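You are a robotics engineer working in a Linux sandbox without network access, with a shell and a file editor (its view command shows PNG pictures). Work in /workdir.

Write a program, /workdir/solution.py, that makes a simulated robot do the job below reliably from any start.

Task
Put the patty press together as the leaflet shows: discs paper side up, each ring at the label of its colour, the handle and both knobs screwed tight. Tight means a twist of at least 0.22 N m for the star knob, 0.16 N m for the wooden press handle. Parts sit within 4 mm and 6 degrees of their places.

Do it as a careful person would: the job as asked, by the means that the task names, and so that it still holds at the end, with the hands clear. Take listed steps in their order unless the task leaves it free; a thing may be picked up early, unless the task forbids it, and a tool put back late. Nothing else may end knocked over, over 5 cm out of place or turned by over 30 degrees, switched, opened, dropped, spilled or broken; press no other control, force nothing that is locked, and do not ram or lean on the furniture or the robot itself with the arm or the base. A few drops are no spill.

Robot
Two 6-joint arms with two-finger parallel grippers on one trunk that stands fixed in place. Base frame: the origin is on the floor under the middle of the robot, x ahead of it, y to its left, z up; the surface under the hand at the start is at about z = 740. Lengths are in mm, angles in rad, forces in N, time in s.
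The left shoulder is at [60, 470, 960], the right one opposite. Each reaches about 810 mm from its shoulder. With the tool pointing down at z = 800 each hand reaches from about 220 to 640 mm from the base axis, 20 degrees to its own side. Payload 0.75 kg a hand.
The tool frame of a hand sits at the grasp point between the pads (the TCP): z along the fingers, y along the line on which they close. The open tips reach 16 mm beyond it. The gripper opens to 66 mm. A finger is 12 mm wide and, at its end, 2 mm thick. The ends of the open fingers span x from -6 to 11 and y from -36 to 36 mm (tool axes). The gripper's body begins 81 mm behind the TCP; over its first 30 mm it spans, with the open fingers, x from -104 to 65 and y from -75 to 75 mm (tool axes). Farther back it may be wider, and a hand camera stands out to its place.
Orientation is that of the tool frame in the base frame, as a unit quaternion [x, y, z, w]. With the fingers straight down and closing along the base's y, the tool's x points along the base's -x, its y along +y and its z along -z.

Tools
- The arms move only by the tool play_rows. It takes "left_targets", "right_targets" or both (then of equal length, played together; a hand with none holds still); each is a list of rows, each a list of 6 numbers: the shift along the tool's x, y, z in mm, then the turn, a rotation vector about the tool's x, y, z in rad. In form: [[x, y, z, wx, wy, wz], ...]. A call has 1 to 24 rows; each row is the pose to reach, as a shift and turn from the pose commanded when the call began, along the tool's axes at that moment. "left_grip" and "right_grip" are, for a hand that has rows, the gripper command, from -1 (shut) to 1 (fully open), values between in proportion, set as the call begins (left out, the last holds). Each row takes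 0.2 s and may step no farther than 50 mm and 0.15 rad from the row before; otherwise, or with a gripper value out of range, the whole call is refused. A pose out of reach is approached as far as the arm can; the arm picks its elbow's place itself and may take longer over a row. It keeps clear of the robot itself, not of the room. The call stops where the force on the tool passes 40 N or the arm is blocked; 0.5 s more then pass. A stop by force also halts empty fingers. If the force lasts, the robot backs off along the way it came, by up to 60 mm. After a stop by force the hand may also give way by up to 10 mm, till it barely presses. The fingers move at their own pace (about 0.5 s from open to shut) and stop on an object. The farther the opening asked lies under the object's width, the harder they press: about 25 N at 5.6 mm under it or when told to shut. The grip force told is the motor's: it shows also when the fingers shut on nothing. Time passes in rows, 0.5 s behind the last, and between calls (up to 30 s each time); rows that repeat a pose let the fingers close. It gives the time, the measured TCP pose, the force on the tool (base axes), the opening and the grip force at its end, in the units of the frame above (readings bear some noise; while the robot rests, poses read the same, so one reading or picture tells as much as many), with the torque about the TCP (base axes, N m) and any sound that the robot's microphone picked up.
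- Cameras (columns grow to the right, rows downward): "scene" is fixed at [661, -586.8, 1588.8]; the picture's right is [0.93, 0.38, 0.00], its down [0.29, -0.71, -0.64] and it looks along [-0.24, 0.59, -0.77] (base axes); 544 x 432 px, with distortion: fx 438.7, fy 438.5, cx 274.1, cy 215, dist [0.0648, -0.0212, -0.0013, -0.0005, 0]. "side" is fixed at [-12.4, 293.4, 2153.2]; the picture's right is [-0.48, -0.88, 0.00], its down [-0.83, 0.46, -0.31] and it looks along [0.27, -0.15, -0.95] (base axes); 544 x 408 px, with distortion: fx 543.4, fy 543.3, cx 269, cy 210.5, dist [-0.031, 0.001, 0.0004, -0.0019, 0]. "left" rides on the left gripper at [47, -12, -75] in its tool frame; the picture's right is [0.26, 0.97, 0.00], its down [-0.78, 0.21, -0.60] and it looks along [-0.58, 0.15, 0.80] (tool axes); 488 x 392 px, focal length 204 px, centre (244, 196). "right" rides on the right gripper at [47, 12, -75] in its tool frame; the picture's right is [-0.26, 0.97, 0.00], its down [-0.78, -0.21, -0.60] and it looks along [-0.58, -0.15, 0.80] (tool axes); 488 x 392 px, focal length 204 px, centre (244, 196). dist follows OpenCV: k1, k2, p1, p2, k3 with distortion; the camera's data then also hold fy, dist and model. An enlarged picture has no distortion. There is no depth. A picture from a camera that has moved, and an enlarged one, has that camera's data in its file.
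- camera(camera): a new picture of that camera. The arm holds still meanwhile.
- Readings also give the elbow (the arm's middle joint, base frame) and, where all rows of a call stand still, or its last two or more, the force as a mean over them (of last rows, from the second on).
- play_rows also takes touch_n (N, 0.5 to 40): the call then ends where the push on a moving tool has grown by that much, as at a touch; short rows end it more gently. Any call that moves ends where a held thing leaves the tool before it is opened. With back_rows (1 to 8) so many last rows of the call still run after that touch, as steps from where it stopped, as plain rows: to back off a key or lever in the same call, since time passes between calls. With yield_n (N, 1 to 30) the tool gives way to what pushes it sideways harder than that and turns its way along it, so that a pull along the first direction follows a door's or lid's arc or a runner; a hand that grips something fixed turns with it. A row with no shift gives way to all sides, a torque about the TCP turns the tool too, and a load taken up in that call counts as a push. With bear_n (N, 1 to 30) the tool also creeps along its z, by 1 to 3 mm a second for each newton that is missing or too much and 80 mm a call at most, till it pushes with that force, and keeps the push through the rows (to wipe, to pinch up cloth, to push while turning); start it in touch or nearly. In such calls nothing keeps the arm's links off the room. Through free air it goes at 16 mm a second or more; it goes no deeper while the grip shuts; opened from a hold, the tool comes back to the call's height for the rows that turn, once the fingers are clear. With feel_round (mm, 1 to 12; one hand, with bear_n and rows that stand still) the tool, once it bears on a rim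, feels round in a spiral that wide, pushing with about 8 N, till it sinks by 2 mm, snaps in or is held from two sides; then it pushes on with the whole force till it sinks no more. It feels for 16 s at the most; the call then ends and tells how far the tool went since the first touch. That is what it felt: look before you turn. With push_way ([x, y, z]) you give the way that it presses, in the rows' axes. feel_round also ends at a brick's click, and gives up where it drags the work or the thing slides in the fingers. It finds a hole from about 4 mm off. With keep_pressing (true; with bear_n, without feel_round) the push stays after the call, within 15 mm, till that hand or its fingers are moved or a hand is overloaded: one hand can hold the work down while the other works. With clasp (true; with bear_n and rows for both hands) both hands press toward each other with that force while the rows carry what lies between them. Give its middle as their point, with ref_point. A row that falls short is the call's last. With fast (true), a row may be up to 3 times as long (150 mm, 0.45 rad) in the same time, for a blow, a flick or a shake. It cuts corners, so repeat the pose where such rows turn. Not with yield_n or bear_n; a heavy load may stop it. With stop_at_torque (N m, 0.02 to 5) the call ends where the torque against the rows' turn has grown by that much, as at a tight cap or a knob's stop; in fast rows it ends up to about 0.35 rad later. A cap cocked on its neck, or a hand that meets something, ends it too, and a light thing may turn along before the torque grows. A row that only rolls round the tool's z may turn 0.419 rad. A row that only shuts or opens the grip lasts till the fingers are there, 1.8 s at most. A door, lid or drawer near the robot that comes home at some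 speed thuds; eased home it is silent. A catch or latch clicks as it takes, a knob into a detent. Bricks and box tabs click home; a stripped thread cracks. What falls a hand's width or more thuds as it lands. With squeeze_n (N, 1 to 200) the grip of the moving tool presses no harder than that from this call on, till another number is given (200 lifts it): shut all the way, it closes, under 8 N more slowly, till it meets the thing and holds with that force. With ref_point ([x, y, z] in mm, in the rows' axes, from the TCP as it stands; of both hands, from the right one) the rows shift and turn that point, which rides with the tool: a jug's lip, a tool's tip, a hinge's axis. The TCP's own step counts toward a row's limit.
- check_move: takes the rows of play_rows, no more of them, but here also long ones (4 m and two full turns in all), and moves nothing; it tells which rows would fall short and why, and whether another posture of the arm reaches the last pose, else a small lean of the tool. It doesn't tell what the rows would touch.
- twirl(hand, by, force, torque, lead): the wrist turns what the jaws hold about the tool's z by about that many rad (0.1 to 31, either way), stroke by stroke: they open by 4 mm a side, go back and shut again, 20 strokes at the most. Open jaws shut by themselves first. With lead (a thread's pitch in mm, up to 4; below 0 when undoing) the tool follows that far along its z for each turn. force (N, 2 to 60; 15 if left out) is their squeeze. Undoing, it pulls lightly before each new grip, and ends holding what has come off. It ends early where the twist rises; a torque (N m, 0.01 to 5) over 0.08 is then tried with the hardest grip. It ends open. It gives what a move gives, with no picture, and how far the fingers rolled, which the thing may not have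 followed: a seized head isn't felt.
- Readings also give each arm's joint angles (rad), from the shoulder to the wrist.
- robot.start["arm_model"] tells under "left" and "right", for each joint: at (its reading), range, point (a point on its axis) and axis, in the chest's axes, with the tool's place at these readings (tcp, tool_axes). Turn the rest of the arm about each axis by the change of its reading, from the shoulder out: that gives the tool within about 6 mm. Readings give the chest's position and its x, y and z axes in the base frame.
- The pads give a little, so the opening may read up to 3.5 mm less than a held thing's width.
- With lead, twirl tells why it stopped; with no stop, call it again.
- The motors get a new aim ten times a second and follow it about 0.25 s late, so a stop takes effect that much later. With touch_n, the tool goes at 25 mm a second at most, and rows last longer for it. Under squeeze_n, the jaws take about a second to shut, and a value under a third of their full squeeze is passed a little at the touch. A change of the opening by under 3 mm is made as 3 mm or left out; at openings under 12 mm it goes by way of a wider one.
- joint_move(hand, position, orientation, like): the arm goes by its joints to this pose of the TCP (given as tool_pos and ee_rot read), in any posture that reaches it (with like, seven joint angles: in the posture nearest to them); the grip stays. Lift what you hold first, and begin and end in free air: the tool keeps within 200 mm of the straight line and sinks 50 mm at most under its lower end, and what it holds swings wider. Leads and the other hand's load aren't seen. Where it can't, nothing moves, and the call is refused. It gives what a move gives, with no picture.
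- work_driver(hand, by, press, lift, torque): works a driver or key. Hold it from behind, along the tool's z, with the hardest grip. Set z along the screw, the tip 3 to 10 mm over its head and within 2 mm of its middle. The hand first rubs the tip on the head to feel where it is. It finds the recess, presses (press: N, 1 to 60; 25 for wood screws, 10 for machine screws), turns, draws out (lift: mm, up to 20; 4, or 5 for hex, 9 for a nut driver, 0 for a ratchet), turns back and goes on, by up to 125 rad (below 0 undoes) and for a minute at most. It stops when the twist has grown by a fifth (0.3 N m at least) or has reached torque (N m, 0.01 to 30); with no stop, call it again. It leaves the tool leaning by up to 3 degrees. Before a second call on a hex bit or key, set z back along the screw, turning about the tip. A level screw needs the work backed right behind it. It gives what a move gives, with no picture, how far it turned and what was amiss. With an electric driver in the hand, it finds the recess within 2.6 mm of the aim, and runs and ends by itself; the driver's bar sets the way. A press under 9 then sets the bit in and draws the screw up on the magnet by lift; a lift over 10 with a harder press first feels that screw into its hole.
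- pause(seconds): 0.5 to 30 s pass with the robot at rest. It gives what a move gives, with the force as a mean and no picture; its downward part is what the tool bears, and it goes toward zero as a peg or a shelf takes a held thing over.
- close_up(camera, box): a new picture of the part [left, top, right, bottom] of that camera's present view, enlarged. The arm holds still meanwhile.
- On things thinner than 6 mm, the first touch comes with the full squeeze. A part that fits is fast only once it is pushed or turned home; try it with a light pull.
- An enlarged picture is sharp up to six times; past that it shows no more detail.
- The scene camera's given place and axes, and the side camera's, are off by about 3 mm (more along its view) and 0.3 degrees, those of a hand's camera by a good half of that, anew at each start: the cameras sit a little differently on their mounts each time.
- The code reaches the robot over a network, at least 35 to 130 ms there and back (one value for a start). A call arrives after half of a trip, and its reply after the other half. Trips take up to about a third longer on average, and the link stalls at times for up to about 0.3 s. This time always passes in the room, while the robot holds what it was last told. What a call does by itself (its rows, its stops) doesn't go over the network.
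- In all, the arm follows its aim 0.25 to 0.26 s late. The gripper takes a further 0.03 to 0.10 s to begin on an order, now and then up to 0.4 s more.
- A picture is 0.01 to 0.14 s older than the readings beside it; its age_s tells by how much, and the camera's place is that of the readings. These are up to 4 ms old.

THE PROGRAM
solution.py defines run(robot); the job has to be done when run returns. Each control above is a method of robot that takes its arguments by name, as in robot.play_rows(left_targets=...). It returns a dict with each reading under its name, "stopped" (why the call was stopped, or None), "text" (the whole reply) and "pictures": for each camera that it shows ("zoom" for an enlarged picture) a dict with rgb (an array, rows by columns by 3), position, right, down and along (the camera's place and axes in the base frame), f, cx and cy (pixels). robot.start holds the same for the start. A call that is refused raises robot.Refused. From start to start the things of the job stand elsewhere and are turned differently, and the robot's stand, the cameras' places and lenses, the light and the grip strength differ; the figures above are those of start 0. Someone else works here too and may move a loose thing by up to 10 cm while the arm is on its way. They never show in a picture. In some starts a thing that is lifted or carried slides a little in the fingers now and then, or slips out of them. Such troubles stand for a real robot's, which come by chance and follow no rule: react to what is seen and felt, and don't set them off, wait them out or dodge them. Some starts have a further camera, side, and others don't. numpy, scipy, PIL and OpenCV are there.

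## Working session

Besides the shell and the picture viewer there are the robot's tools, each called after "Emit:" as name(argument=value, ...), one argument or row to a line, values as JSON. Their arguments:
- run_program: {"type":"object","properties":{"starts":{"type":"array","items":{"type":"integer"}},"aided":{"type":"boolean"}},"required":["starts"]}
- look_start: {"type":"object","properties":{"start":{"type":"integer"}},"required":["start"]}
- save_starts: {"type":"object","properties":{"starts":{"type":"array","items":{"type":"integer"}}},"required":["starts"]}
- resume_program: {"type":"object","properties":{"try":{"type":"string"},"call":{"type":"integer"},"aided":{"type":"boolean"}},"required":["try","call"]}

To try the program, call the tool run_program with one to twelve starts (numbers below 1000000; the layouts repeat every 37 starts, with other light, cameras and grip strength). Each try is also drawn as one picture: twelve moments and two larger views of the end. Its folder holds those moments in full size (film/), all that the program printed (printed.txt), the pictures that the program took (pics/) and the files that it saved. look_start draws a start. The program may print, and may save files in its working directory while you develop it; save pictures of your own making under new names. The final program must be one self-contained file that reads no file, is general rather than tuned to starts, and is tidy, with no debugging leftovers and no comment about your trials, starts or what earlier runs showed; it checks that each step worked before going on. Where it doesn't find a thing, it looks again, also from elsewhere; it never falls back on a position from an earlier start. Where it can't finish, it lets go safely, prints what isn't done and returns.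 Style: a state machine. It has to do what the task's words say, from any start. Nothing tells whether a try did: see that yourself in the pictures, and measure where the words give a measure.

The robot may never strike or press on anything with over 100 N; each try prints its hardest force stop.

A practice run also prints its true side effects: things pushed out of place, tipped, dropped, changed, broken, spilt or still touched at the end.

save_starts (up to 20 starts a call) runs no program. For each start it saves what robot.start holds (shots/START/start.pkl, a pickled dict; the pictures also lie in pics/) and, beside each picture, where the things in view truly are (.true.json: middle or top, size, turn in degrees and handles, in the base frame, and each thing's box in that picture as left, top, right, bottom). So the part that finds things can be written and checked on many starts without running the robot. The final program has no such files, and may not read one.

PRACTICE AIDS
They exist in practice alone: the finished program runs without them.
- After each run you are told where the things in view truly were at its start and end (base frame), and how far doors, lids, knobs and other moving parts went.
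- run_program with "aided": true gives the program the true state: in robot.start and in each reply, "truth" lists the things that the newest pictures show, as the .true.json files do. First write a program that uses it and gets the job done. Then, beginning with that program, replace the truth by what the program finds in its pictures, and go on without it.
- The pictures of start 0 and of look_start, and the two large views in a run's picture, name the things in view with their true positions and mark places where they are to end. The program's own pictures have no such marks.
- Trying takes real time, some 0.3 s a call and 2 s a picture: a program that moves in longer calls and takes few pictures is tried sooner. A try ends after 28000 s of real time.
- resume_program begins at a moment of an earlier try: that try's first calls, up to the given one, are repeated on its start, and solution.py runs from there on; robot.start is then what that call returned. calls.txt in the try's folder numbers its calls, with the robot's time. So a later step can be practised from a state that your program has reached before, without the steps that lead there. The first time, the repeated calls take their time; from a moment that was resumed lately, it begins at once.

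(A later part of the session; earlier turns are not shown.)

```bash
cd /workdir && cat src/i_plan.py; cat mk sub.py exp/spy.py exp/lg.py exp/mv.py; ls exp runs
```

```text
# ---------------------------------------------------------------------------
# Planning: which hand takes a part, how it leans, and where the part is set down between
# ---------------------------------------------------------------------------

LEANS = (0, 8, 16, 23, 30, 36, 42, 48, 53, 58, 70, 82, 95, 110, 122, -15, -30, -40, -55, -70, -82, -95, -110, -122)
SPIN = 15 * DEG
RELAY_COST = 3.0


def pad_of(kind):
    """The point of the tool that comes to lie on a part's axis."""
    depth = {DISC: 3.5, BAR: 4.5}.get(kind, 8.0)
    return np.array([3.4 - 0.2 * depth, 0, 15.7 - depth])


def grasp(kind, lean):
    """The tool's pose on a part, in the part's axes; lean is in degrees."""
    R, pad = pointing(0, lean * DEG), pad_of(kind)
    tips = (np.array([(-1.6, 0, 15.7), (8.3, 0, 15.7)]) - pad) @ R[2]
    return pose(max(kind.grip, 1.5 - tips.min()) * UP - R @ pad, R)


def opening(kind):
    return min(OPEN, kind.width + 18)


@functools.cache
def fingers(kind):
    return finger_skin(opening(kind))


@dataclass
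class Way:
    """A pose of a hand on a part."""
    hand: Hand
    lean: float
    tool: np.ndarray
    cost: float


def cost_of(hand, kind, tool, room, lift):
    """How awkward a pose of the tool is, and that pose raised by lift; infinite if it won't do."""
    if tool[2, 2] > -0.5:
        return math.inf
    postures = [hand.angles_for(T) for T in (tool, shifted(tool, lift * UP))]
    slack = min(map(hand.link.slack, postures))
    if slack < 0.08:
        return math.inf
    body, tips = room.clearance(apply(tool, GRIPPER_BODY)), room.clearance(apply(tool, fingers(kind)), 0)
    if body < 4 or tips < 2:
        return math.inf
    lean, (_, _, _, twist, _, roll) = math.acos(-tool[2, 2]), np.abs(postures[0])
    return (10 * max(0, 0.3 - slack) + 8 / body + 5 / tips - 0.6
            + 1.6 * lean ** 2 + 0.3 * twist + 0.1 * roll ** 2)


def spins_for(kind, T, free):
    """Turns about a part's axis from which it may be held; free, where the part's own turn is still open."""
    if T[2, 2] < 0.7:
        down = heading(-T[2, :3])
        return np.array([down, down + math.pi])
    if kind is BAR:
        return np.array([0, math.pi])
    if kind is KNOB and not free:
        return np.arange(6) * 60 * DEG
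    return np.arange(24) * SPIN - heading(T[:, 0])


def costs_round(hand, kind, T, lean, spins, room, lift):
    tools = [T @ upright((0, 0, 0), spin) @ grasp(kind, lean) for spin in spins]
    return tools, np.array([cost_of(hand, kind, tool, room, lift) for tool in tools])


def ways(hands, kind, T, room, free=False, lift=45.0, turning=False, only=None):
    """The best way to hold a part at T for each hand and lean; if turning, with room to turn it clockwise."""
    found = {}
    for hand in hands:
        if norm(T[:3, 3] - hand.link.shoulder) > 810:
            continue
        for lean in LEANS:
            if (only is not None and (hand, lean) not in only) or (T[2, 2] > 0.95 and abs(lean) > 60):
                continue
            tools, costs = costs_round(hand, kind, T, lean, spins_for(kind, T, free), room, lift)
            if turning:
                costs = np.max([np.roll(costs, k) for k in range(4)], axis=0)
            if np.isfinite(costs.min()):
                found[hand, lean] = Way(hand, lean, tools[costs.argmin()], costs.min())
    return found


@dataclass
class Move:
    """A pick and a put; spot is the part's pose on the table, or None if it goes into the press."""
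    pick: Way = None
    put: Way = None
    spot: np.ndarray = None
    cost: float = math.inf


def joined(picks, puts, spot=None):
    moves = [Move(way, puts[key], spot, way.cost + puts[key].cost) for key, way in picks.items() if key in puts]
    return min(moves, key=lambda move: move.cost, default=Move())


def free_spots(world, room, kind, reachers):
    """Points of the table with room for a part, the roomy ones that are handy for two hands first."""
    low, high = world.ground.outline.min(0), world.ground.outline.max(0)
    rim = np.array([level(angle) for angle in np.arange(0, 2 * math.pi, 0.15)])
    spots = []
    for x in np.arange(low[0], high[0], 10.0):
        for y in np.arange(low[1], high[1], 10.0):
            spot = np.array([x, y, TABLE])
            reach = [norm(spot - hand.link.shoulder) for hand in reachers]
            if max(reach) < 760 and world.ground.depth(spot) > kind.radius / 2 + 18 and room.clearance(spot[None], 0) >= 22:
                margin = room.clearance(spot + max(kind.radius, 22) * rim, 0)
                if margin >= 4:
                    spots.append((sum(max(0, r - 560) ** 2 for r in reach) + 1e5 / margin
                                  + 20 * norm(spot - world.calibration.base[:3, 3]), x, y))
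    kept = []
    for _, x, y in sorted(spots):
        if all(math.hypot(x - other[0], y - other[1]) > 35 for other in kept):
            kept.append(np.array([x, y, 0]))
    return kept


def plan_move(world, hands, thing, slot):
    """The next move that brings a part to its slot: straight there, or by way of the table."""
    kind, room, place = thing.kind, world.room(thing), world.place_of(slot)
    picks = ways(hands, kind, thing.T, room)
    puts = ways(hands, kind, place, room, True, slot.entry - slot.seat + 30, slot.twist > 0)
    best = joined(picks, puts)
    if not picks or not puts or kind is BAR:
        return best
    cheapest = [min(found.values(), key=lambda way: way.cost) for found in (picks, puts)]
    least = sum(way.cost for way in cheapest) + RELAY_COST
    spots = free_spots(world, room, kind, [way.hand for way in cheapest]) if best.cost > least else []
    for count, spot in enumerate(spots[:30]):
        if count >= 6 and np.isfinite(best.cost):
            break
        T = pose(spot + TABLE * UP)
        there = ways(hands, kind, T, room, True, only={*picks, *puts})
        move = joined(picks, there, T)
        move.cost += joined(there, puts).cost + RELAY_COST
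        best = min(best, move, key=lambda m: m.cost)
    return best if np.isfinite(best.cost) or thing.stands else plan_turn(hands, kind, picks, spots, room)


def plan_turn(hands, kind, picks, spots, room):
    """A move that lays a lying part down anew, so that it can be stood up from there."""
    best = Move()
    for count, spot in enumerate(spots[:30]):
        if count >= 3 and np.isfinite(best.cost):
            break
        standing = ways(hands, kind, pose(spot + TABLE * UP), room, True)
        for yaw in np.arange(0, 360, 30) * DEG:
            T = upright(spot, yaw) @ lying(kind)
            there = ways(hands, kind, T, room, only={*picks, *standing})
            move = joined(picks, there, T)
            move.cost += joined(there, standing).cost
            best = min(best, move, key=lambda m: m.cost)
    return best


def plan_strokes(hand, kind, T, room):
    """Cost, lean, first turn of the tool about a standing part, and span of the strokes that screw it down best."""
    spins, best = np.arange(0, 2 * math.pi - 0.01, SPIN), (math.inf, None, 0, 0)
    for lean in [lean for lean in LEANS if 0 <= lean <= 50]:
        tools, costs = costs_round(hand, kind, upright(T[:3, 3]), lean, spins, room, 5.0)
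        rolls = [hand.angles_for(tool)[5] for tool in tools]
        for first in range(len(spins)):
            worst = costs[first]
            for count in range(1, 17):
                worst = max(worst, costs[first - count])
                if not np.isfinite(worst) or abs(rolls[first - count] - rolls[first - count + 1]) > 1:
                    break
                if count >= 4:
                    best = min(best, (worst + 16 / count, lean, spins[first], count * SPIN), key=lambda b: b[0])
    return best


def viewpoints(hand, point, room, distance=190.0):
    """Poses from which the hand's camera has a clear view of a point, the handiest first."""
    found = []
    for lean in (0, 15, 30, 45):
        for turn in (0, -0.6, 0.6, -1.2, 1.2):
            R = pointing(heading(point - hand.link.shoulder) + turn, lean * DEG)
            tool = pose(point - R @ (hand.mount[:3, 3] + distance * np.array([-0.25, 0, 0.97])), R)
            gripper = apply(tool, np.vstack([GRIPPER_BODY, finger_skin(OPEN)]))
            if hand.link.slack(hand.angles_for(tool)) > 0.12 and room.clearance(gripper) >= 14:
                found.append((lean + 25 * abs(turn), tool))
    return [tool for _, tool in sorted(found, key=lambda f: f[0])]


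def regrasp(kind, T, way):
    """The grasp with a way's lean on a part at T that is turned most like the way's."""
    tools = [T @ upright((0, 0, 0), spin) @ grasp(kind, way.lean) for spin in spins_for(kind, T, False)]
    return min(tools, key=lambda tool: apart(tool, way.tool)[1])


def hover_over(tool, room, points, height=65.0):
    """A pose straight over a tool's pose, and one beside that from which the camera looks down on it."""
    back = max(0.0, -tool[2, 0] - 0.25) * 1.4 * height * level(heading(tool[:, 2]))
    for up in np.arange(height, height + 130, 10):
        over, beside = shifted(tool, up * UP), shifted(tool, up * UP - back)
        if room.clearance(apply(beside, points)) >= 8:
            return over, beside
    return (shifted(tool, height * UP),) * 2


def route(hand, target, room, points):
    """Postures that take the hand to target with points (tool axes) well over all that stands between."""
    start, best, widest = hand.aim, None, 2
    for draw_in in (0, 120):
        for height in np.arange(max(start[2, 3], target[2, 3]), 1100, 20):
            stops = [pose((*T[:2, 3], height), T[:3, :3]) for T in (start, target)]
            if draw_in:
                middle = hand.pose_at(np.mean([hand.angles_for(T) for T in stops], axis=0))
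                stops.insert(1, shifted(middle, draw_in * level(heading(hand.link.shoulder - middle[:3, 3]))))
            if min(hand.link.slack(hand.angles_for(T)) for T in stops) < -0.02:
                continue
            margin = 22
            for q in (q for pair in zip(stops, stops[1:]) for q in hand.arc(*pair, 14.0)):
                cloud = apply(hand.pose_at(q), points)
                margin = min(margin, room.clearance(cloud) if cloud[:, 2].min() > TABLE + 50 else 0)
                if margin <= widest:
                    break
            if margin > widest:
                best, widest = stops, margin
            if widest >= 14:
                break
        if widest >= 14:
            break
    if best is None:
        raise Trouble("there is no clear way for the " + hand.side + " hand")
    return (hand.line(start, best[0], 20.0) + [q for pair in zip(best, best[1:]) for q in hand.arc(*pair)]
            + hand.line(best[-1], target, 20.0))
#!/bin/bash
# mk            -> final file;  mk spy [extra files] -> with logging;  mk resume RUN CALL [extra files]
cd /workdir; cat src/[a-y]_*.py > solution.py
if [ "$1" = spy ]; then shift; cat exp/spy.py "$@" >> solution.py; fi
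if [ "$1" = resume ]; then cat exp/spy.py "${@:4}" >> solution.py
python3 - "$2" "$3" >> solution.py <<'P'
import pickle,sys
L=pickle.load(open('runs/'+sys.argv[1]+'/log.pkl','rb')); n=int(sys.argv[2])
print('RESUME=pickle.loads(%r)'%pickle.dumps((L['snaps'][n],{k:v for k,v in L['start'].items() if k!='truth'},n)))
P
fi
python3 -m py_compile solution.py
def sub(f,a,b):
    s=open('/workdir/src/'+f).read(); assert s.count(a)==1,(f,a[:60],s.count(a)); open('/workdir/src/'+f,'w').write(s.replace(a,b))
def cut(f,a,b,new):
    """replace from marker a up to (not including) marker b; b None = to the end"""
    s=open('/workdir/src/'+f).read(); assert s.count(a)==1,(f,a[:60],s.count(a)); i=s.index(a); j=len(s) if b is None else s.index(b,i+1); open('/workdir/src/'+f,'w').write(s[:i]+new+s[j:])


# ===== development only =====
import pickle, time, traceback, sys
np.set_printoptions(precision=1, suppress=True, linewidth=200)
PICS=[]; NOTES=open('notes.txt','w'); FITS=[]
def note(*a):
    print(*a,file=NOTES,flush=True)
class Spy:
    def __init__(s,robot): s.robot=robot; s.start=robot.start; s.Refused=robot.Refused; s.truth=robot.start.get('truth'); s.hands={}; s.tag=''; s.n=0; s.clock=0
    def __getattr__(s,name):
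        f=getattr(s.robot,name)
        def call(**kw):
            s.n+=1; r=f(**kw); s.clock=r.get('clock',s.clock)
            if name in('camera','close_up'):
                s.truth=r.get('truth'); h=s.hands.get(kw['camera']); d=dict(list(r['pictures'].values())[0]); d['rgb']=cv2.imencode('.jpg',d['rgb'],[1,97,cv2.IMWRITE_JPEG_SAMPLING_FACTOR,cv2.IMWRITE_JPEG_SAMPLING_FACTOR_444])[1]
                PICS.append(dict(n=s.n,tag=s.tag,cam=kw['camera'],data=d,truth=s.truth,**(dict(T=h.T,q=h.q,mount=h.mount,width=h.width,base=h.calibration.base) if h else {})))
            else:
                if r.get('stopped'): note('   STOP',s.n,r['stopped'])
                for l in r['text'].split('\n'):
                    if 'ound' in l or 'heard' in l: note('   SOUND',s.n,l[-200:])
            return r
        return call
_picture=Hand.picture
def picture(s,data):
    p=_picture(s,data); p.index=len(PICS)-1; return p
Hand.picture=picture
MOVES=[]
_send=Hand.send
def send(s,commands,width=None,**o):
    m=dict(n=SPY.n,side=s.side,c0=s.command,q0=s.q,commands=np.array(commands),goal=s.goal,tag=SPY.tag,by=sys._getframe(1).f_code.co_name,by2=sys._getframe(2).f_code.co_name,load=JOB.held is not None and JOB.thing.kind.name); MOVES.append(m)
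    try: _send(s,commands,width,**o)
    finally: m.update(q=s.q,F=s.force,M=s.torque,width=s.width,clock=SPY.clock)
Hand.send=send
KINDS=[DISC,*RINGS.values(),FOLLOWER,SLEEVE,BAR,HANDLE,SPRING,KNOB,BASE]
def true_of(kind,T):
    c=[t for t in (SPY.truth or []) if all(w in t['name'].split() for w in kind.name.split())]
    m=apply(T,(0,-8,43) if kind is BASE else (0,0,kind.height/2))
    if not c: return ''
    t=min(c,key=lambda t:norm(np.array(t['centre'])-m)); return 'err %s tilt %s'%(m-t['centre'],t['tilt'])
_search=search
def search(pictures,shape,prior,starts=(),others=(),reach=12.0):
    f=_search(pictures,shape,prior,starts,others,reach); k=[k for k in KINDS if k.shape is shape][0]
    names=[([q.name for q in KINDS if q.shape is o[0]][0],o[1],o[2]) for o in others]
    FITS.append(dict(pics=[(p.index,p.place.copy()) for p in pictures],kind=k.name,prior=(prior.T,prior.spread),T=f.T,others=names,support=f.support,starts=list(starts),reach=reach,by=sys._getframe(1).f_code.co_name))
    note('   fit%d'%(len(FITS)-1),sys._getframe(1).f_code.co_name,k.name,'sup %.2f n %d'%(f.support,f.count),change(prior.T,f.T)*[1,1,1,57,57,57]); return f
def wrapm(cls,name,after):
    f=getattr(cls,name)
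    def g(s,*a,**k):
        r=f(s,*a,**k); after(s,r,*a,**k); return r
    setattr(cls,name,g)
def rel(T): return apply(inv(JOB.calibration.base),T[:3,3])
wrapm(Job,'locate',lambda s,r,kind,*a,**k:note('      at',r[:3,3],rel(r),true_of(kind,r)))
wrapm(Job,'see_held',lambda s,r,*a,**k:note('      held',s.held[:3,3],'w',s.hand.width,true_of(s.thing.kind,s.hand.T@s.held)))
wrapm(Job,'see_base',lambda s,r,*a,**k:note('      base',true_of(BASE,s.calibration.base),'' if s.held is None else '| held '+true_of(s.thing.kind,s.hand.T@s.held)))
wrapm(Hand,'trim',lambda s,r,*a,**k:note('      trim %.1f'%r,'call',SPY.n))
wrapm(Hand,'come_down_to',lambda s,r,T:note('      down miss',change(s.T,T)*[1,1,1,57,57,57]))
wrapm(Hand,'lower',lambda s,r,p,*a,**k:note('      lower above %.1f'%r,rel(s.T@pose(p)),'lag',(s.aim-s.T)[:3,3],'F',s.force))
wrapm(Hand,'circle',lambda s,r,p,a,*b,**k:note('      circle %d'%(a/DEG),rel(s.T@pose(p)),'lag',change(s.T,s.aim)*[1,1,1,57,57,57],'F',s.force,'Mz %.2f w %.1f'%(s.torque@s.T[:3,2],s.width)))
wrapm(Job,'choose',lambda s,r:r is State.APPROACH and note('   plan',s.move.pick.hand.side,s.move.pick.lean,'%.1f %.1f'%(s.move.pick.cost,s.move.put.cost),s.thing.middle,None if s.move.spot is None else s.move.spot[:3,3]))
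wrapm(Job,'survey',lambda s,r:note('   found',[(t.kind.name,*t.middle[:2].astype(int).tolist()) for t in s.world.things],'missing',[k.name for k in s.world.missing()]))
def dump(job):
    w=job.world; idx=lambda l,x:None if x is None else l.index(x)
    way=lambda y:y and (y.hand.side,y.lean,y.tool,y.cost)
    return dict(cal=(job.calibration.x,job.calibration.P),hands=[{k:v for k,v in vars(h).items() if k not in('robot','calibration','link','reply')} for h in job.hands],hand=job.hands.index(job.hand),
      things=[(t.kind.name,t.T,t.merit) for t in w.things],slots=[{k:v for k,v in vars(s).items() if k in('filled','tight','tries')} for s in w.slots],slot=idx(w.slots,job.slot),leaflet=w.leaflet.T,outline=w.ground.outline,held=job.held,
      thing=job.thing and (job.thing.kind.name,job.thing.T,w.things.index(job.thing) if job.thing in w.things else None),move=job.move and (way(job.move.pick),way(job.move.put),job.move.spot,job.move.cost))
def restore(job,d):
    w=job.world; K={k.name:k for k in KINDS}; H={h.side:h for h in job.hands}; job.calibration.x,job.calibration.P=d['cal']
    for h,v in zip(job.hands,d['hands']): vars(h).update(v)
    job.hand=job.hands[d['hand']]; w.things=[Thing(K[n],T,m) for n,T,m in d['things']]; w.has_base=True; w.leaflet.T=d['leaflet']; w.ground.outline=d['outline']; job.held=d['held']
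    for s,v in zip(w.slots,d['slots']): vars(s).update(v)
    job.slot=None if d['slot'] is None else w.slots[d['slot']]
    if d['thing']: job.thing=Thing(K[d['thing'][0]],d['thing'][1]) if d['thing'][2] is None else w.things[d['thing'][2]]
    if d['move']: job.move=Move(*[y and Way(H[y[0]],*y[1:]) for y in d['move'][:2]],*d['move'][2:])
SNAPS={}
def wrap_state(name):
    f=getattr(Job,name)
    def g(s):
        SPY.tag=name+' '+(s.slot.name[:12] if s.slot else ''); note('[%d] %s'%(SPY.n,SPY.tag),'t=%.0f cpu=%.0f'%(SPY.clock,time.process_time()))
        SNAPS.setdefault(SPY.n,pickle.dumps((name,dump(s))))
        if STOP(s,name): return State.END
        try: return f(s)
        except Trouble as e: note('   TROUBLE',e); raise
    setattr(Job,name,g)
for st in State:
    if st is not State.END: wrap_state(st.name.lower())
STOP=lambda job,name:False
RESUME=None
def run(robot):
    global SPY,JOB
    SPY=Spy(robot)
    if RESUME: SPY.start=dict(robot.start,**RESUME[1]); SPY.n=RESUME[2]
    JOB=job=Job(SPY); SPY.hands={h.side:h for h in job.hands}
    try:
        if RESUME:
            name,d=pickle.loads(RESUME[0]); restore(job,d); Job.survey=lambda s:State[name.upper()]
        job.run()
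    except Exception: note(traceback.format_exc()); print(traceback.format_exc()[-600:])
    finally:
        pickle.dump(dict(pics=PICS,fits=FITS,snaps=SNAPS,moves=MOVES,start={k:v for k,v in SPY.start.items() if k not in('pictures','text')}),open('log.pkl','wb'))
        print('calls',SPY.n,'cpu %.0f'%time.process_time(),'done',sum(s.done for s in job.world.slots))
from dev import *
KINDS={k.name:k for k in [DISC,*RINGS.values(),FOLLOWER,SLEEVE,BAR,HANDLE,SPRING,KNOB,BASE]}
class Log:
    def __init__(s,run):
        s.d=pickle.load(open(f'runs/{run}/log.pkl','rb')); s.pics=s.d['pics']; s.fits=s.d['fits']; s.run=run
    def pic(s,i,place=None):
        e=s.pics[i]; d=dict(e['data']); d['rgb']=cv2.imdecode(d['rgb'],1); p=Picture(d,e['mount'])
        for h in finger_hulls(e['width']): p.cover(h)
        p.place=e['T']@e['mount'] if place is None else place; return p
    def fit(s,k):
        f=s.fits[k]; return [s.pic(*x) for x in f['pics']],KINDS[f['kind']],Fit(*f['prior']),[(KINDS[n].shape,T,m) for n,T,m in f['others']],f
    def drawfit(s,k,scale=1,which=None):
        ps,kind,prior,others,f=s.fit(k); return [draw(p,[(kind.shape,f['T'],others)],scale) for p in ps]
    def job(s,n):
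        ns={}; src=open('exp/spy.py').read(); g=globals(); exec(src[src.index('def dump'):src.index('SNAPS={}')].replace('for k in KINDS','for k in KINDS.values()'),g)
        class R: start=s.d['start']
        job=Job(R); name,d=pickle.loads(s.d['snaps'][n]); restore(job,d); return job
if __name__=='__main__':
    ims=[];names=[]
    for a in sys.argv[1:]:
        if '_' in a: L=Log(a); continue
        if a[0]=='p': ims.append(draw(L.pic(int(a[1:])),[],1)); names.append(a+' '+L.pics[int(a[1:])]['tag'])
        else:
            for im in L.drawfit(int(a)): ims.append(im); names.append('%s %s %s %.2f'%(L.run[4:],a,L.fits[int(a)]['by'],L.fits[int(a)]['support']))
    montage(ims,'tmp/m.png',3 if len(ims)<10 else 4,1 if len(ims)<10 else .75,names)
from lg import *
np.set_printoptions(precision=1,suppress=True,linewidth=220,sign=' ')
L=Log(sys.argv[1]); a,b=map(int,sys.argv[2:4]); links={s:Linkage(L.d['start'],s) for s in('left','right')}
f=lambda v:' '.join('%6.1f'%x for x in v)
for m in L.d['moves']:
    if a<=m['n']<=b:
        k=links[m['side']]; c=m['commands']
        print(m['n'],(m['by2']+'/'+m['by'])[:12].ljust(12),len(c),'dc',f((c[-1]-m['c0'])*1e3),'|dq',f((m['q']-m['q0'])*1e3),'|c-q',f((c[-1]-m['q'])*1e3),'|dp',f(change(k.forward(m['q0']),k.forward(m['q']))[:3]))
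print(m['q'])
exp:
calib.py
e10.py
e3.py
e4.py
e5.py
e6.py
e7.py
e8.py
e9.py
iksim.py
lg.py
lib0.py
lib1.py
lib2.py
lib3.py
mv.py
off.py
plot.py
show.py
spy.py
t1.py
t10.py
t11.py
t12.py
t13.py
t14.py
t15.py
t16.py
t17.py
t18.py
t19.py
t2.py
t20.py
t21.py
t22.py
t23.py
t24.py
t25.py
t26.py
t27.py
t28.py
t29.py
t3.py
t30.py
t31.py
t32.py
t33.py
t34.py
t4.py
t5.py
t6.py
t7.py
t8.py
t9.py
v0.py

runs:
002_start0
003_start3
004_start0
005_start15
006_start0
007_start0
007_start13
008_start0
009_start0
010_start0
011_start0
012_start15
012_start3
013_start0
014_start0
014_start1
014_start13
014_start15
014_start16
014_start2
014_start4
014_start5
014_start6
014_start7
014_start8
014_start9
015_start0
015_start1
015_start7
016_start1
016_start7
016_start9
```

```bash
cd /workdir && ls runs/015_start7 runs/015_start7/film && head -c 9000 runs/015_start7/notes.txt
```

```text
runs/015_start7:
calls.txt
film
film.png
log.pkl
notes.txt
pics
printed.txt
solution.py

runs/015_start7/film:
00_0s.png
01_26s.png
02_64s.png
03_88s.png
04_116s.png
05_174s.png
06_221s.png
07_315s.png
08_388s.png
09_486s.png
10_666s.png
11_729s.png
[0] survey  t=0 cpu=0
   fit0 track_base base sup 0.99 n 516 [-0.  -0.  -3.7 -0.3  1.2 -0. ]
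   fit1 confirmed spring sup 0.78 n 129 [ -2.3  -0.7   3.4   0.   -0.9 -57.7]
   fit2 confirmed knob sup 0.81 n 144 [-0.6 -1.8 -1.   0.1  0.2 -1. ]
   fit3 confirmed bar sup 0.63 n 158 [-0.4 -3.2  1.8 -0.3 -2.7 -0.9]
   fit4 track_base base sup 1.00 n 299 [0.4 4.2 1.1 1.  0.4 0.5]
   fit5 confirmed bar sup 0.98 n 277 [-0.3  0.  -1.1  0.3 -1.3 -0.1]
   fit6 confirmed bar sup 0.75 n 169 [-0.6  3.4 -2.8 -0.3 -0.4  0. ]
   fit7 confirmed handle sup 0.73 n 85 [ 0.9 -1.6 -1.7  0.3  0.1  0.3]
   fit8 confirmed spring sup 0.73 n 121 [ -1.1  -0.3   4.   -0.2   1.4 116.9]
   fit9 confirmed sleeve sup 0.94 n 163 [ 0.2  0.3 -1.8 -0.1  0.   0. ]
   fit10 confirmed spring sup 0.33 n 55 [ -0.4  -2.3  -0.7  -0.3  -0.  113.9]
   fit11 track_base base sup 1.00 n 20 [ 0.7  0.9  0.8  0.1 -0.1  0. ]
   fit12 confirmed sleeve sup 0.94 n 163 [ 1.3  0.6  2.   0.1  0.3 -0. ]
   fit13 confirmed knob sup 0.84 n 157 [0.6 0.1 0.1 0.  0.3 1.2]
   fit14 track_base base sup 1.00 n 23 [ 2.9  1.9  2.8  0.3 -0.2 -0.1]
   fit15 track_base base sup 0.99 n 512 [-7.6 15.4 -6.7  0.3  2.5  1.9]
   fit16 confirmed follower sup 0.96 n 212 [-1.1  0.4  0.3 -0.2  0.5  0. ]
   fit17 confirmed yellow ring sup 0.90 n 278 [-1.2  0.2  0.5 -0.3  0.4  0. ]
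   fit18 confirmed green ring sup 0.94 n 291 [-1.2  0.1  0.7  0.2  0.2 -0. ]
   fit19 confirmed red ring sup 0.91 n 276 [-0.1  1.2 -0.9  0.   0.2 -0. ]
   fit20 confirmed disc sup 1.00 n 137 [-1.4  0.3  0.6 -0.2  0.3  0. ]
   fit21 track_base base sup 0.97 n 274 [ 0.  -2.9  0.4 -0.7  0.3 -0.5]
   fit22 confirmed follower sup 0.95 n 211 [-1.9 -1.2  1.7  0.2  0.3 -0. ]
   fit23 track_base base sup 1.00 n 9 [ 0.6 -0.3  0.3 -0.  -0.1  0. ]
   fit24 confirmed disc sup 0.97 n 177 [ 1.5 -0.6  2.1 -0.1  0.2  0. ]
   fit25 confirmed disc sup 0.96 n 178 [ 0.8 -1.9  1.8 -0.1  0.2  0. ]
   fit26 confirmed follower sup 0.94 n 207 [-0.9 -0.2  1.6  0.   0.2 -0. ]
   fit27 track_base base sup 1.00 n 12 [ 2.2 -0.4  0.5 -0.  -0.1  0.1]
   found [('spring', 423, -332), ('knob', 364, -266), ('bar', 604, -39), ('bar', 300, 30), ('handle', 499, -307), ('spring', 543, -395), ('sleeve', 560, 55), ('sleeve', 291, -318), ('knob', 300, -201), ('follower', 541, 233), ('yellow ring', 453, 217), ('green ring', 447, 319), ('red ring', 536, 349), ('disc', 374, 196), ('follower', 710, 392), ('disc', 325, 293), ('disc', 368, 378), ('follower', 681, 298)] missing []
[41] choose  t=55 cpu=21
   plan left 16 0.5 0.8 [374.6 196.4 745.4] None
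[41] approach disc at the  t=55 cpu=22
   fit28 track_base base sup 0.85 n 98 [ 0.8  1.7  1.2 -0.1  0.1  0.4]
[46] grasp disc at the  t=65 cpu=24
      down miss [-2.1 -1.7  1.7  0.1 -0.3 -0.2]
   fit29 locate disc sup 0.99 n 179 [ 0.2 -0.  -0.   0.   0.2  0. ]
      at [374.9 197.4 740. ] [-209.9  -77.7  -14. ] err [ 1.9 -1.6  0.5] tilt 0
      trim 0.4 call 54
   fit30 see_held disc sup 0.96 n 150 [-0.5 -0.  -0.  -0.  -0.3  0. ]
      held [ 9.2  0.1 17.8] w 48.3 err [ 1.3 -1.4 -0.6] tilt 0
[58] carry disc at the  t=82 cpu=24
   fit31 see_held disc sup 0.93 n 146 [ 0.  -0.   0.   0.   0.2 -0. ]
      held [ 9.2  0.1 17.8] w 48.3 err [ 0.1 -2.4 -0.1] tilt 0
   fit32 track_base base sup 0.96 n 109 [ 0.2 -1.2 -1.  -0.1  0.  -0.3]
      base err [ 0.1 -1.7  0. ] tilt 0 | held err [-0.2 -1.6  1. ] tilt 0
[61] insert disc at the  t=86 cpu=24
      down miss [-2.2 -3.1 -0.5 -0.   0.1 -0.1]
   fit33 see_held disc sup 0.95 n 150 [-0.  -0.   0.1  0.  -0.  -0. ]
      held [ 9.2  0.  17.9] w 48.3 err [ 0.4 -2.6  1.6] tilt 0
   fit34 track_base base sup 1.00 n 117 [ 0.7  0.1  0.   0.1 -0.4  0.1]
      base err [-0.  -1.6  0. ] tilt 0 | held err [-0.  -2.6  1.4] tilt 0
      down miss [ 1.8  3.3 -1.5  0.   0.2  0.1]
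   fit35 see_held disc sup 0.97 n 153 [ 0.  0. -0. -0.  0.  0.]
      held [ 9.2  0.  17.8] w 48.3 err [-0.7 -2.9  1.7] tilt 1
   fit36 track_base base sup 0.98 n 120 [ 0.1  0.2 -0.2  0.  -0.1  0.1]
      base err [-0.1 -1.5  0. ] tilt 0 | held err [-0.6 -3.   1.8] tilt 1
      down miss [-1.2 -2.2  1.8 -0.2 -0.1 -0.1]
   fit37 see_held disc sup 0.99 n 155 [ 0. -0. -0.  0.  0. -0.]
      held [ 9.2  0.  17.8] w 48.3 err [ 0.2 -2.3  1.4] tilt 1
   fit38 track_base base sup 1.00 n 114 [ 0.1 -0.  -0.1  0.  -0.   0. ]
      base err [ 0.  -1.6  0. ] tilt 0 | held err [ 0.2 -2.3  1.4] tilt 1
      trim 0.8 call 76
      lower above 1.5 [-77.2   0.    1.5] lag [-0.7  0.5 -4.5] F [-5.   3.4 11.4]
[80] verify disc at the  t=104 cpu=25
   fit39 track_base base sup 0.98 n 146 [-0.6 -0.9  0.2 -0.1  0.1 -0.2]
      base err [-0.1 -1.6  0. ] tilt 0 
   fit40 locate disc sup 0.96 n 174 [-0.4  0.   1.4  0.1  0.5  0. ]
      at [452.7  65.4 755.4] [-78.   -0.4   1.4] err [-0.2 -1.6  1.9] tilt 0
[82] choose disc at the  t=104 cpu=25
   plan left 16 0.6 0.6 [324.8 294.1 745.2] None
[82] approach disc at the  t=104 cpu=25
   fit41 track_base base sup 0.00 n 0 [0. 0. 0. 0. 0. 0.]
[85] grasp disc at the  t=112 cpu=27
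      down miss [-0.5 -0.2 -2.1  0.5  0.1 -0.1]
   fit42 locate disc sup 0.99 n 179 [ 0.2 -0.1  0.6  0.1  0.2  0.1]
      at [326.1 295.5 740.1] [-307.8 -127.6  -13.9] err [ 4.1 -0.5  0.6] tilt 0
      trim 0.4 call 87
   fit43 see_held disc sup 0.97 n 152 [-0.5 -0.   0.1  0.1 -0.2 -0. ]
      held [ 7.3  0.1 17.9] w 49.0 err [ 3.4 -0.6 -0.1] tilt 0
[91] carry disc at the  t=120 cpu=27
   fit44 see_held disc sup 0.99 n 156 [ 0.1 -0.  -0.   0.   0.2 -0. ]
      held [ 7.3  0.1 17.9] w 49.0 err [ 0.1 -2.   0.3] tilt 1
   fit45 track_base base sup 1.00 n 176 [ 0.1 -1.7 -0.7 -0.2  0.   0. ]
      base err [ 0.1 -1.9  0. ] tilt 0 | held err [ 0.2 -0.9  2. ] tilt 1
[95] insert disc at the  t=127 cpu=27
      down miss [ 1.7 -1.1 -0.6 -0.4  0.1 -0.1]
   fit46 see_held disc sup 0.97 n 155 [-0.   0.   0.  -0.  -0.1  0. ]
      held [ 7.3  0.1 17.9] w 49.0 err [-0.6 -0.7  1.7] tilt 1
   fit47 track_base base sup 0.98 n 162 [ 0.3 -0.7  0.1  0.  -0.1 -0.1]
      base err [ 0.3 -2.1  0. ] tilt 0 | held err [-0.7 -0.3  1.7] tilt 1
      trim 0.2 call 100
      lower above 0.1 [0.1 0.9 0.1] lag [ 0.3 -0.6 -5.6] F [-16.9  19.5  14.4]
[105] verify disc at the  t=139 cpu=28
   fit48 track_base base sup 1.00 n 199 [-0.2  0.   0.2 -0.1 -0.1 -0. ]
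      base err [-0.  -1.8  0. ] tilt 0 
   fit49 locate disc sup 0.96 n 173 [0.  0.4 1.2 0.1 0.5 0. ]
      at [453.  -12.5 755.1] [-0.3  0.   1.1] err [-1.  -0.5  1.6] tilt 0
[107] choose disc at the  t=139 cpu=28
   plan left 36 1.5 0.9 [367.9 379.8 745.5] None
[107] approach disc at the  t=139 cpu=28
   fit50 track_base base sup 1.00 n 32 [ 4.5 -0.3  1.4 -0.1 -0.2  0.3]
[111] grasp disc at the  t=150 cpu=30
      down miss [-3.9  2.7 -1.8  0.9  0.4  0.3]
   fit51 locate disc sup 0.96 n 164 [ 0.3  0.1  0.9 -0.5  0.5  0.1]
      at [371.4 380.1 740. ] [-393.   -82.4  -14. ] err [ 6.4 -0.9  0.5] tilt 0
      down miss [-0.5 -3.3 -1.9  0.6  0.7  0.3]
   fit52 locate disc sup 0.98 n 166 [-0.3  0.2  0.  -0.1  0.2  0. ]
      at [371.4 380.5 740. ] [-393.4  -82.4  -14. ] err [ 6.4 -0.5  0.5] tilt 0
      trim 0.3 call 118
   fit53 see_held disc sup 1.00 n 127 [-0.  -0.1 -0.1 -0.1 -0.2  0.1]
      held [ 5.9 -0.1 17.9] w 49.0 err [ 6.4 -0.1 -0.2] tilt 0
[122] carry disc at the  t=164 cpu=31
   fit54 see_held disc sup 0.99 n 126 [ 0.1  0.  -0.1 -0.1  0.1  0.1]
      held [ 6.  -0.1 17.8] w 49.0 err [-0.7 -0.9  0.3] tilt 1
   fit55 track_base base sup 0.94 n 108 [-0.1  0.1  0.3  0.   0.1  0.1]
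      base err [ 0.1 -2.3  0. ] tilt 0 | held err [-0.7 -1.1  0. ] tilt 1
[126] insert disc at the  t=172 cpu=31
      down miss [-7.2 -2.6 -3.8 -0.   0.4 -0.2]
   fit56 see_held disc sup 0.98 n 125 [ 0.  -0.  -0.   0.1 -0.  -0. ]
      held [ 6.  -0.1 17.8] w 49.0 err [-0.6 -1.6  0.9] tilt 1
   fit57 track_base base sup 0.99 n 149 [ 0.  -0.3 -0.1 -0.1  0.3  0.1]
      base err [ 0.5 -2.6  0. ] tilt 0 | held err [-0.5 -1.6  0.9] tilt 1
      down miss [ 6.3  3.8 -0.8 -0.4  0.3  0.6]
   fit58 see_held disc sup 0.99 n 126 [ 0.  0. -0. -0.  0.  0.]
      held [ 6.  -0.1 17.7] w 49.0 err [-1.  -1.3  0.9] tilt 1
   fit59 track_base base sup 1.00 n 184 [ 0.3  0.1 -0.   0.   0.1 -0.1]
      base err [ 0.8 -2.7  0. ] tilt 0 | held err [-0.9 -1.6  1. ] tilt 1
      down miss [-4.7 -2.7 -0.5  0.1  0.3 -0.2]
   fit60 see_held disc sup 1.00 n 127 [-0. -0.  0.  0. -0. -0.]
      held [ 6.  -0.1 17.8] w 49.0 err [-0.7 -2.1  0.6] tilt 0
   fit61 track_base base sup 0.97 n 159 [ 0.1  0.  -0.   0.   0.   0. ]
      base err [ 0.8 -2.8  0. ] tilt 0 | held err [-0.7 -2.2  0.7] tilt 0
      trim 0.3 call 138
      lower above 0.6 [79.1  0.4  0.6] lag [ -2.8   1.  -10.7] F [-15.7  19.3  16.3]
[143] verify disc at the  t=189 cpu=31
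   fit62 track_base base sup 0.98 n 211 [ 0.2  0.1  0.3 -0.   0.  -0. ]
      base err [ 0.9 -2.7  0. ] tilt 0 
   fit63 locate disc sup 0.96 n 178 [-0.1  0.2  0.8 -0.3 -0.2 -0. ]
      at [453.6 -91.5 754.8] [77.8 -0.1  0.8] err [-0.4 -1.5  1.3] tilt 0
[145] choose disc at the  t=189 cpu=31
   plan left 0 0.0 1.0 [536.6 349.4 749.9]
```

View /workdir/start0/pics/000_scene.png

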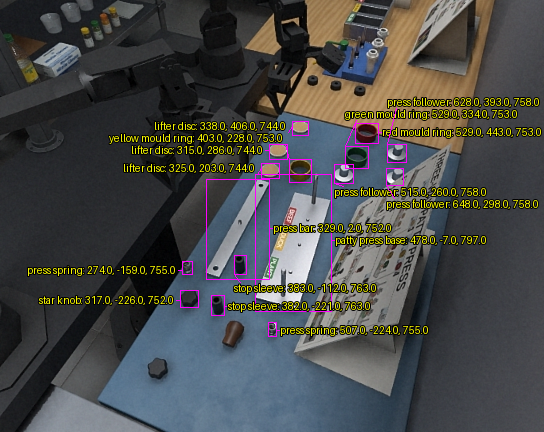

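```bash
cd /workdir && grep -v "fit[0-9]\|base err\|held \[" runs/015_start7/notes.txt | sed -n '45,400p' | cut -c1-150 | grep -v "^\[.*\(choose\|approach\|carry\)" | head -190
```

```text
      down miss [ 6.3  3.8 -0.8 -0.4  0.3  0.6]
      down miss [-4.7 -2.7 -0.5  0.1  0.3 -0.2]
      trim 0.3 call 138
      lower above 0.6 [79.1  0.4  0.6] lag [ -2.8   1.  -10.7] F [-15.7  19.3  16.3]
[143] verify disc at the  t=189 cpu=31
      at [453.6 -91.5 754.8] [77.8 -0.1  0.8] err [-0.4 -1.5  1.3] tilt 0
   plan left 0 0.0 1.0 [536.6 349.4 749.9] None
[148] grasp red ring t=197 cpu=34
      down miss [ 0.7  4.7  1.1  0.6 -0.3 -0.1]
      at [536.8 348.9 739.9] [-362.7   82.   -14.1] err [ 5.8 -4.1 -0.1] tilt 0
      down miss [-0.8 -2.4 -0.5  0.4 -0.1  0.3]
      at [536.8 348.8 740. ] [-362.6   82.   -14. ] err [ 5.8 -4.2 -0. ] tilt 0
      trim 0.2 call 156
[164] insert red ring t=218 cpu=34
      down miss [-1.5 -0.8  1.9  0.1 -0.1  0.2]
      trim 0.4 call 172
      lower above -0.0 [-78.7  -0.5  -0. ] lag [ 0.  -0.4 -4.8] F [-4.7  3.3 12.4]
[177] verify red ring t=234 cpu=34
      at [454.9  64.8 753.8] [-78.8  -0.7  -0.2] err [ 3.  -2.2 -0.2] tilt 0
   plan left 23 0.7 1.2 [455.2 219.4 750.4] None
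[183] grasp yellow ring t=245 cpu=37
      down miss [ 0.3  3.8  0.8  0.3 -0.2  0. ]
      at [455.6 218.  739.9] [-232.2   -1.2  -14.1] err [ 4.6 -3.  -0.1] tilt 0
      down miss [ 0.9 -3.2 -1.4  0.3 -0.2 -0.1]
      at [455.6 218.1 740. ] [-232.3   -1.2  -14. ] err [ 4.6 -2.9  0. ] tilt 0
      trim 0.2 call 189
[196] insert yellow ring t=262 cpu=37
      down miss [-3.  -3.6  1.9 -0.5 -0.2 -0.1]
      down miss [ 1.1  4.8 -1.7 -0.2  0.3  0.2]
      down miss [-0.6 -4.1  4.4 -0.7 -0.2  0. ]
      trim 0.3 call 209
      lower above 6.7 [1.2 1.8 6.7] lag [-1.9 -0.4 -1.3] F [0.6 0.5 7.2]
      down miss [ 2.4  2.1 -2.5  0.   0.3  0.2]
      trim 0.3 call 217
      lower above -0.1 [ 0.5  0.1 -0.1] lag [ 0.3  0.5 -1.4] F [-8.9  9.2  7.5]
[222] verify yellow ring t=288 cpu=38
      at [454.4 -14.1 754. ] [0.5 0.  0. ] err [ 1.4 -2.2  0. ] tilt 0
   plan left -30 0.5 2.9 [450.  317.7 752.5] None
[228] grasp green ring t=297 cpu=41
      down miss [ 1.   3.  -1.7  0.5 -0.2  0.3]
      at [450.6 319.3 739.9] [-332.9   -6.3  -14.1] err [ 5.6 -2.7 -0.1] tilt 0
      trim 0.2 call 232
[241] insert green ring t=319 cpu=41
      down miss [-4.8 -4.5 -1.8 -0.4  0.  -0. ]
      down miss [ 4.8  4.5 -2.1 -0.1  0.1  0.3]
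      down miss [-4.1 -4.5  3.1 -0.4  0.  -0. ]
      trim 0.3 call 253
      lower above 0.7 [79.8  1.   0.7] lag [-3.5 -0.4 -2.3] F [-17.   22.    6.3]
[258] verify green ring t=336 cpu=42
      at [455.5 -93.  753.7] [79.   1.2 -0.3] err [ 0.5 -2.9 -0.3] tilt 0
   plan left -15 0.5 0.9 [541.9 233.9 758.5] None
[265] grasp follower at  t=350 cpu=44
      down miss [ 1.   2.3 -0.2  0.4 -0.2  0. ]
      at [542.4 233.3 740.1] [-247.9   85.6  -13.9] err [ 4.5 -3.7  0.1] tilt 0
      trim 0.3 call 268
[275] insert follower at  t=363 cpu=45
      down miss [-1.7 -2.2 -2.  -0.2  0.1  0.2]
      trim 0.4 call 284
      lower above 0.6 [-79.5  -1.3   9.6] lag [-0.3 -2.1 -3.9] F [-6.3  7.1 10.1]
[289] verify follower at  t=380 cpu=45
      at [454.6  65.9 764.4] [-79.5  -0.9  10.4] err [ 2.6 -2.2  1.4] tilt 0
   plan left -30 1.2 1.0 [711.2 391.8 758.2] None
[295] grasp follower at  t=390 cpu=47
      down miss [-0.3  0.2  2.1  0.4 -0.6 -0. ]
      at [714.6 391.7 740. ] [-407.6  256.2  -14. ] err [ 6.7 -5.3  0. ] tilt 0
      trim 0.2 call 297
[306] insert follower at  t=406 cpu=48
      down miss [-0.8 -1.9  1.6 -0.4 -0.   0.1]
      trim 0.8 call 315
      lower above 0.9 [-2.4 -0.9  9.9] lag [-0.9 -2.7 -1.1] F [-6.6  9.8  7.8]
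[320] verify follower at  t=424 cpu=48
      at [454.  -11.4 765. ] [-2.3 -1.  11. ] err [ 1.9 -2.4  2. ] tilt 0
   plan left -40 1.3 1.8 [683.  296.8 759. ] None
[328] grasp follower at  t=443 cpu=50
      down miss [-3.5  0.7 -2.   0.5  0.1  0.2]
      at [684.8 297.2 740. ] [-313.   227.1  -14. ] err [ 5.8 -4.8  0. ] tilt 0
      trim 0.1 call 332
[342] insert follower at  t=476 cpu=51
      down miss [-1.5 -1.9 -0.5 -0.5  0.1  0.2]
      trim 0.3 call 351
      lower above 5.2 [79.   1.4 14.2] lag [-2.3 -0.9  0.4] F [-6.  10.9  3.4]
      down miss [ 2.   2.1 -4.9 -0.3 -0.   0.2]
      trim 0.6 call 363
      lower above 1.7 [80.   1.3 10.7] lag [-1.3  1.4 -3.4] F [-10.2  14.1   7.9]
[369] verify follower at  t=507 cpu=52
      at [454.9 -94.2 763.9] [80.   0.6  9.9] err [-0.1 -2.2  0.9] tilt 0
   plan left 30 0.8 1.2 [561.5  50.7 760.4] None
[375] grasp sleeve on th t=520 cpu=55
      down miss [ 3.2  3.3  0.1 -0.1 -0.2  0.3]
      at [561.5  53.1 740. ] [-68.2 105.9 -14. ] err [ 2.5 -3.9 -0. ] tilt 0
      down miss [-2.8 -4.4 -2.3 -0.3 -0.5  0.1]
      at [561.5  53.2 739.9] [-68.3 105.9 -14.1] err [ 2.5 -3.8 -0.1] tilt 0
      down miss [ 1.9  6.7  0.4 -0.1  0.1  0.5]
      at [561.5  53.3 740. ] [-68.5 105.9 -14. ] err [ 2.5 -3.6 -0. ] tilt 0
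      trim 0.9 call 387
[394] insert sleeve on th t=543 cpu=56
      down miss [-2.2 -0.2 -0.6  0.1 -0.3 -0.1]
      trim 0.3 call 399
      lower above 86.6 [-135.8    1.3   86.6] lag [ 0.2 -0.7 -3.4] F [-0.2  0.9 11.1]
      down miss [ 4.1  0.5  0.6 -0.1 -0.   0.2]
      down miss [-0.5 -0.6 -1.6  0.2  0.1  0.1]
      trim 0.1 call 410
      lower above -0.4 [-134.8    0.1   -0.4] lag [ 1.9  0.5 -6.5] F [-6.8  7.1 16. ]
[425] verify sleeve on th t=575 cpu=56
      at [456.4 123.6 753.5] [-137.     0.2   -0.5] err [ 3.5 -3.1 -0.5] tilt 0
   plan right 0 0.0 0.8 [ 292.  -318.5  762.2] None
[432] grasp sleeve on th t=589 cpu=58
      down miss [-0.2  1.7 -1.1 -0.4 -0.1 -0.1]
      at [ 291.7 -321.4  740.1] [ 309.4 -160.9  -13.9] err [ 0.7 -2.5  0.1] tilt 0
      trim 0.3 call 437
[444] insert sleeve on th t=605 cpu=59
      down miss [-1.9  2.   3.3 -0.   0.1  0.2]
      trim 0.2 call 452
      lower above 0.5 [135.8  -0.2   0.5] lag [-1.   1.  -5.8] F [ 0.3  0.7 14.5]
[466] verify sleeve on th t=632 cpu=59
      at [ 455.1 -149.6  754.5] [136.8   0.    0.5] err [ 1.  -1.7  0.5] tilt 0
   plan right 23 0.4 0.6 [300.3  31.  752.3] None
[471] grasp bar t=638 cpu=61
      down miss [-2.1  3.   4.7  0.3  0.1 -0.2]
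      at [301.7  33.1 739.8] [ -45.3 -154.4  -14.2] err [ 1.7  1.  -0.2] tilt 0
      trim 0.3 call 479
[487] insert bar t=658 cpu=61
      down miss [ 3.7 -4.1  0.1  0.4 -0.4  0.2]
      down miss [ 0.   1.9  3.2  0.9 -0.7  0.4]
      trim 0.3 call 497
      lower above 49.5 [-0.8  0.7 95.5] lag [-0.6  3.5  6.1] F [0.5 0.3 1.1]
      down miss [ 2.4 -2.3 -3.7  0.5 -0.7  0.1]
      trim 0.7 call 508
      lower above 55.3 [ -0.3   0.9 101.3] lag [0.4 0.6 3.9] F [1.8 1.5 2.3]
      down miss [-4.   2.6 -4.4  0.6 -0.3  0. ]
      down miss [ 3.5 -3.4  0.6  0.6 -0.7 -0.2]
      down miss [-3.4  2.6  1.4  0.7 -0.5  0.4]
      trim 0.3 call 522
      lower above 1.0 [-1.6 -0.2 47. ] lag [-2.4  1.7 -3.2] F [-2.4 -4.3  8.2]
[532] verify bar t=702 cpu=62
      at [455.2 -11.6 798.7] [-1.3 -0.2 44.7] err [ 2.5  0.3 -1.3] tilt 0
   plan right -40 2.2 1.9 [ 499.6 -307.8  754.3] None
[538] grasp handle t=715 cpu=65
      down miss [ 0.7 -0.4  0.4 -0.7  0.2  0.5]
      at [ 508.8 -330.4  753.1] [317.2  54.7  -0.9] 
      trim 0.4 call 544
   TROUBLE the handle has shifted in the fingers
[548] recover handle t=729 cpu=65
[548] finish handle t=729 cpu=65
```

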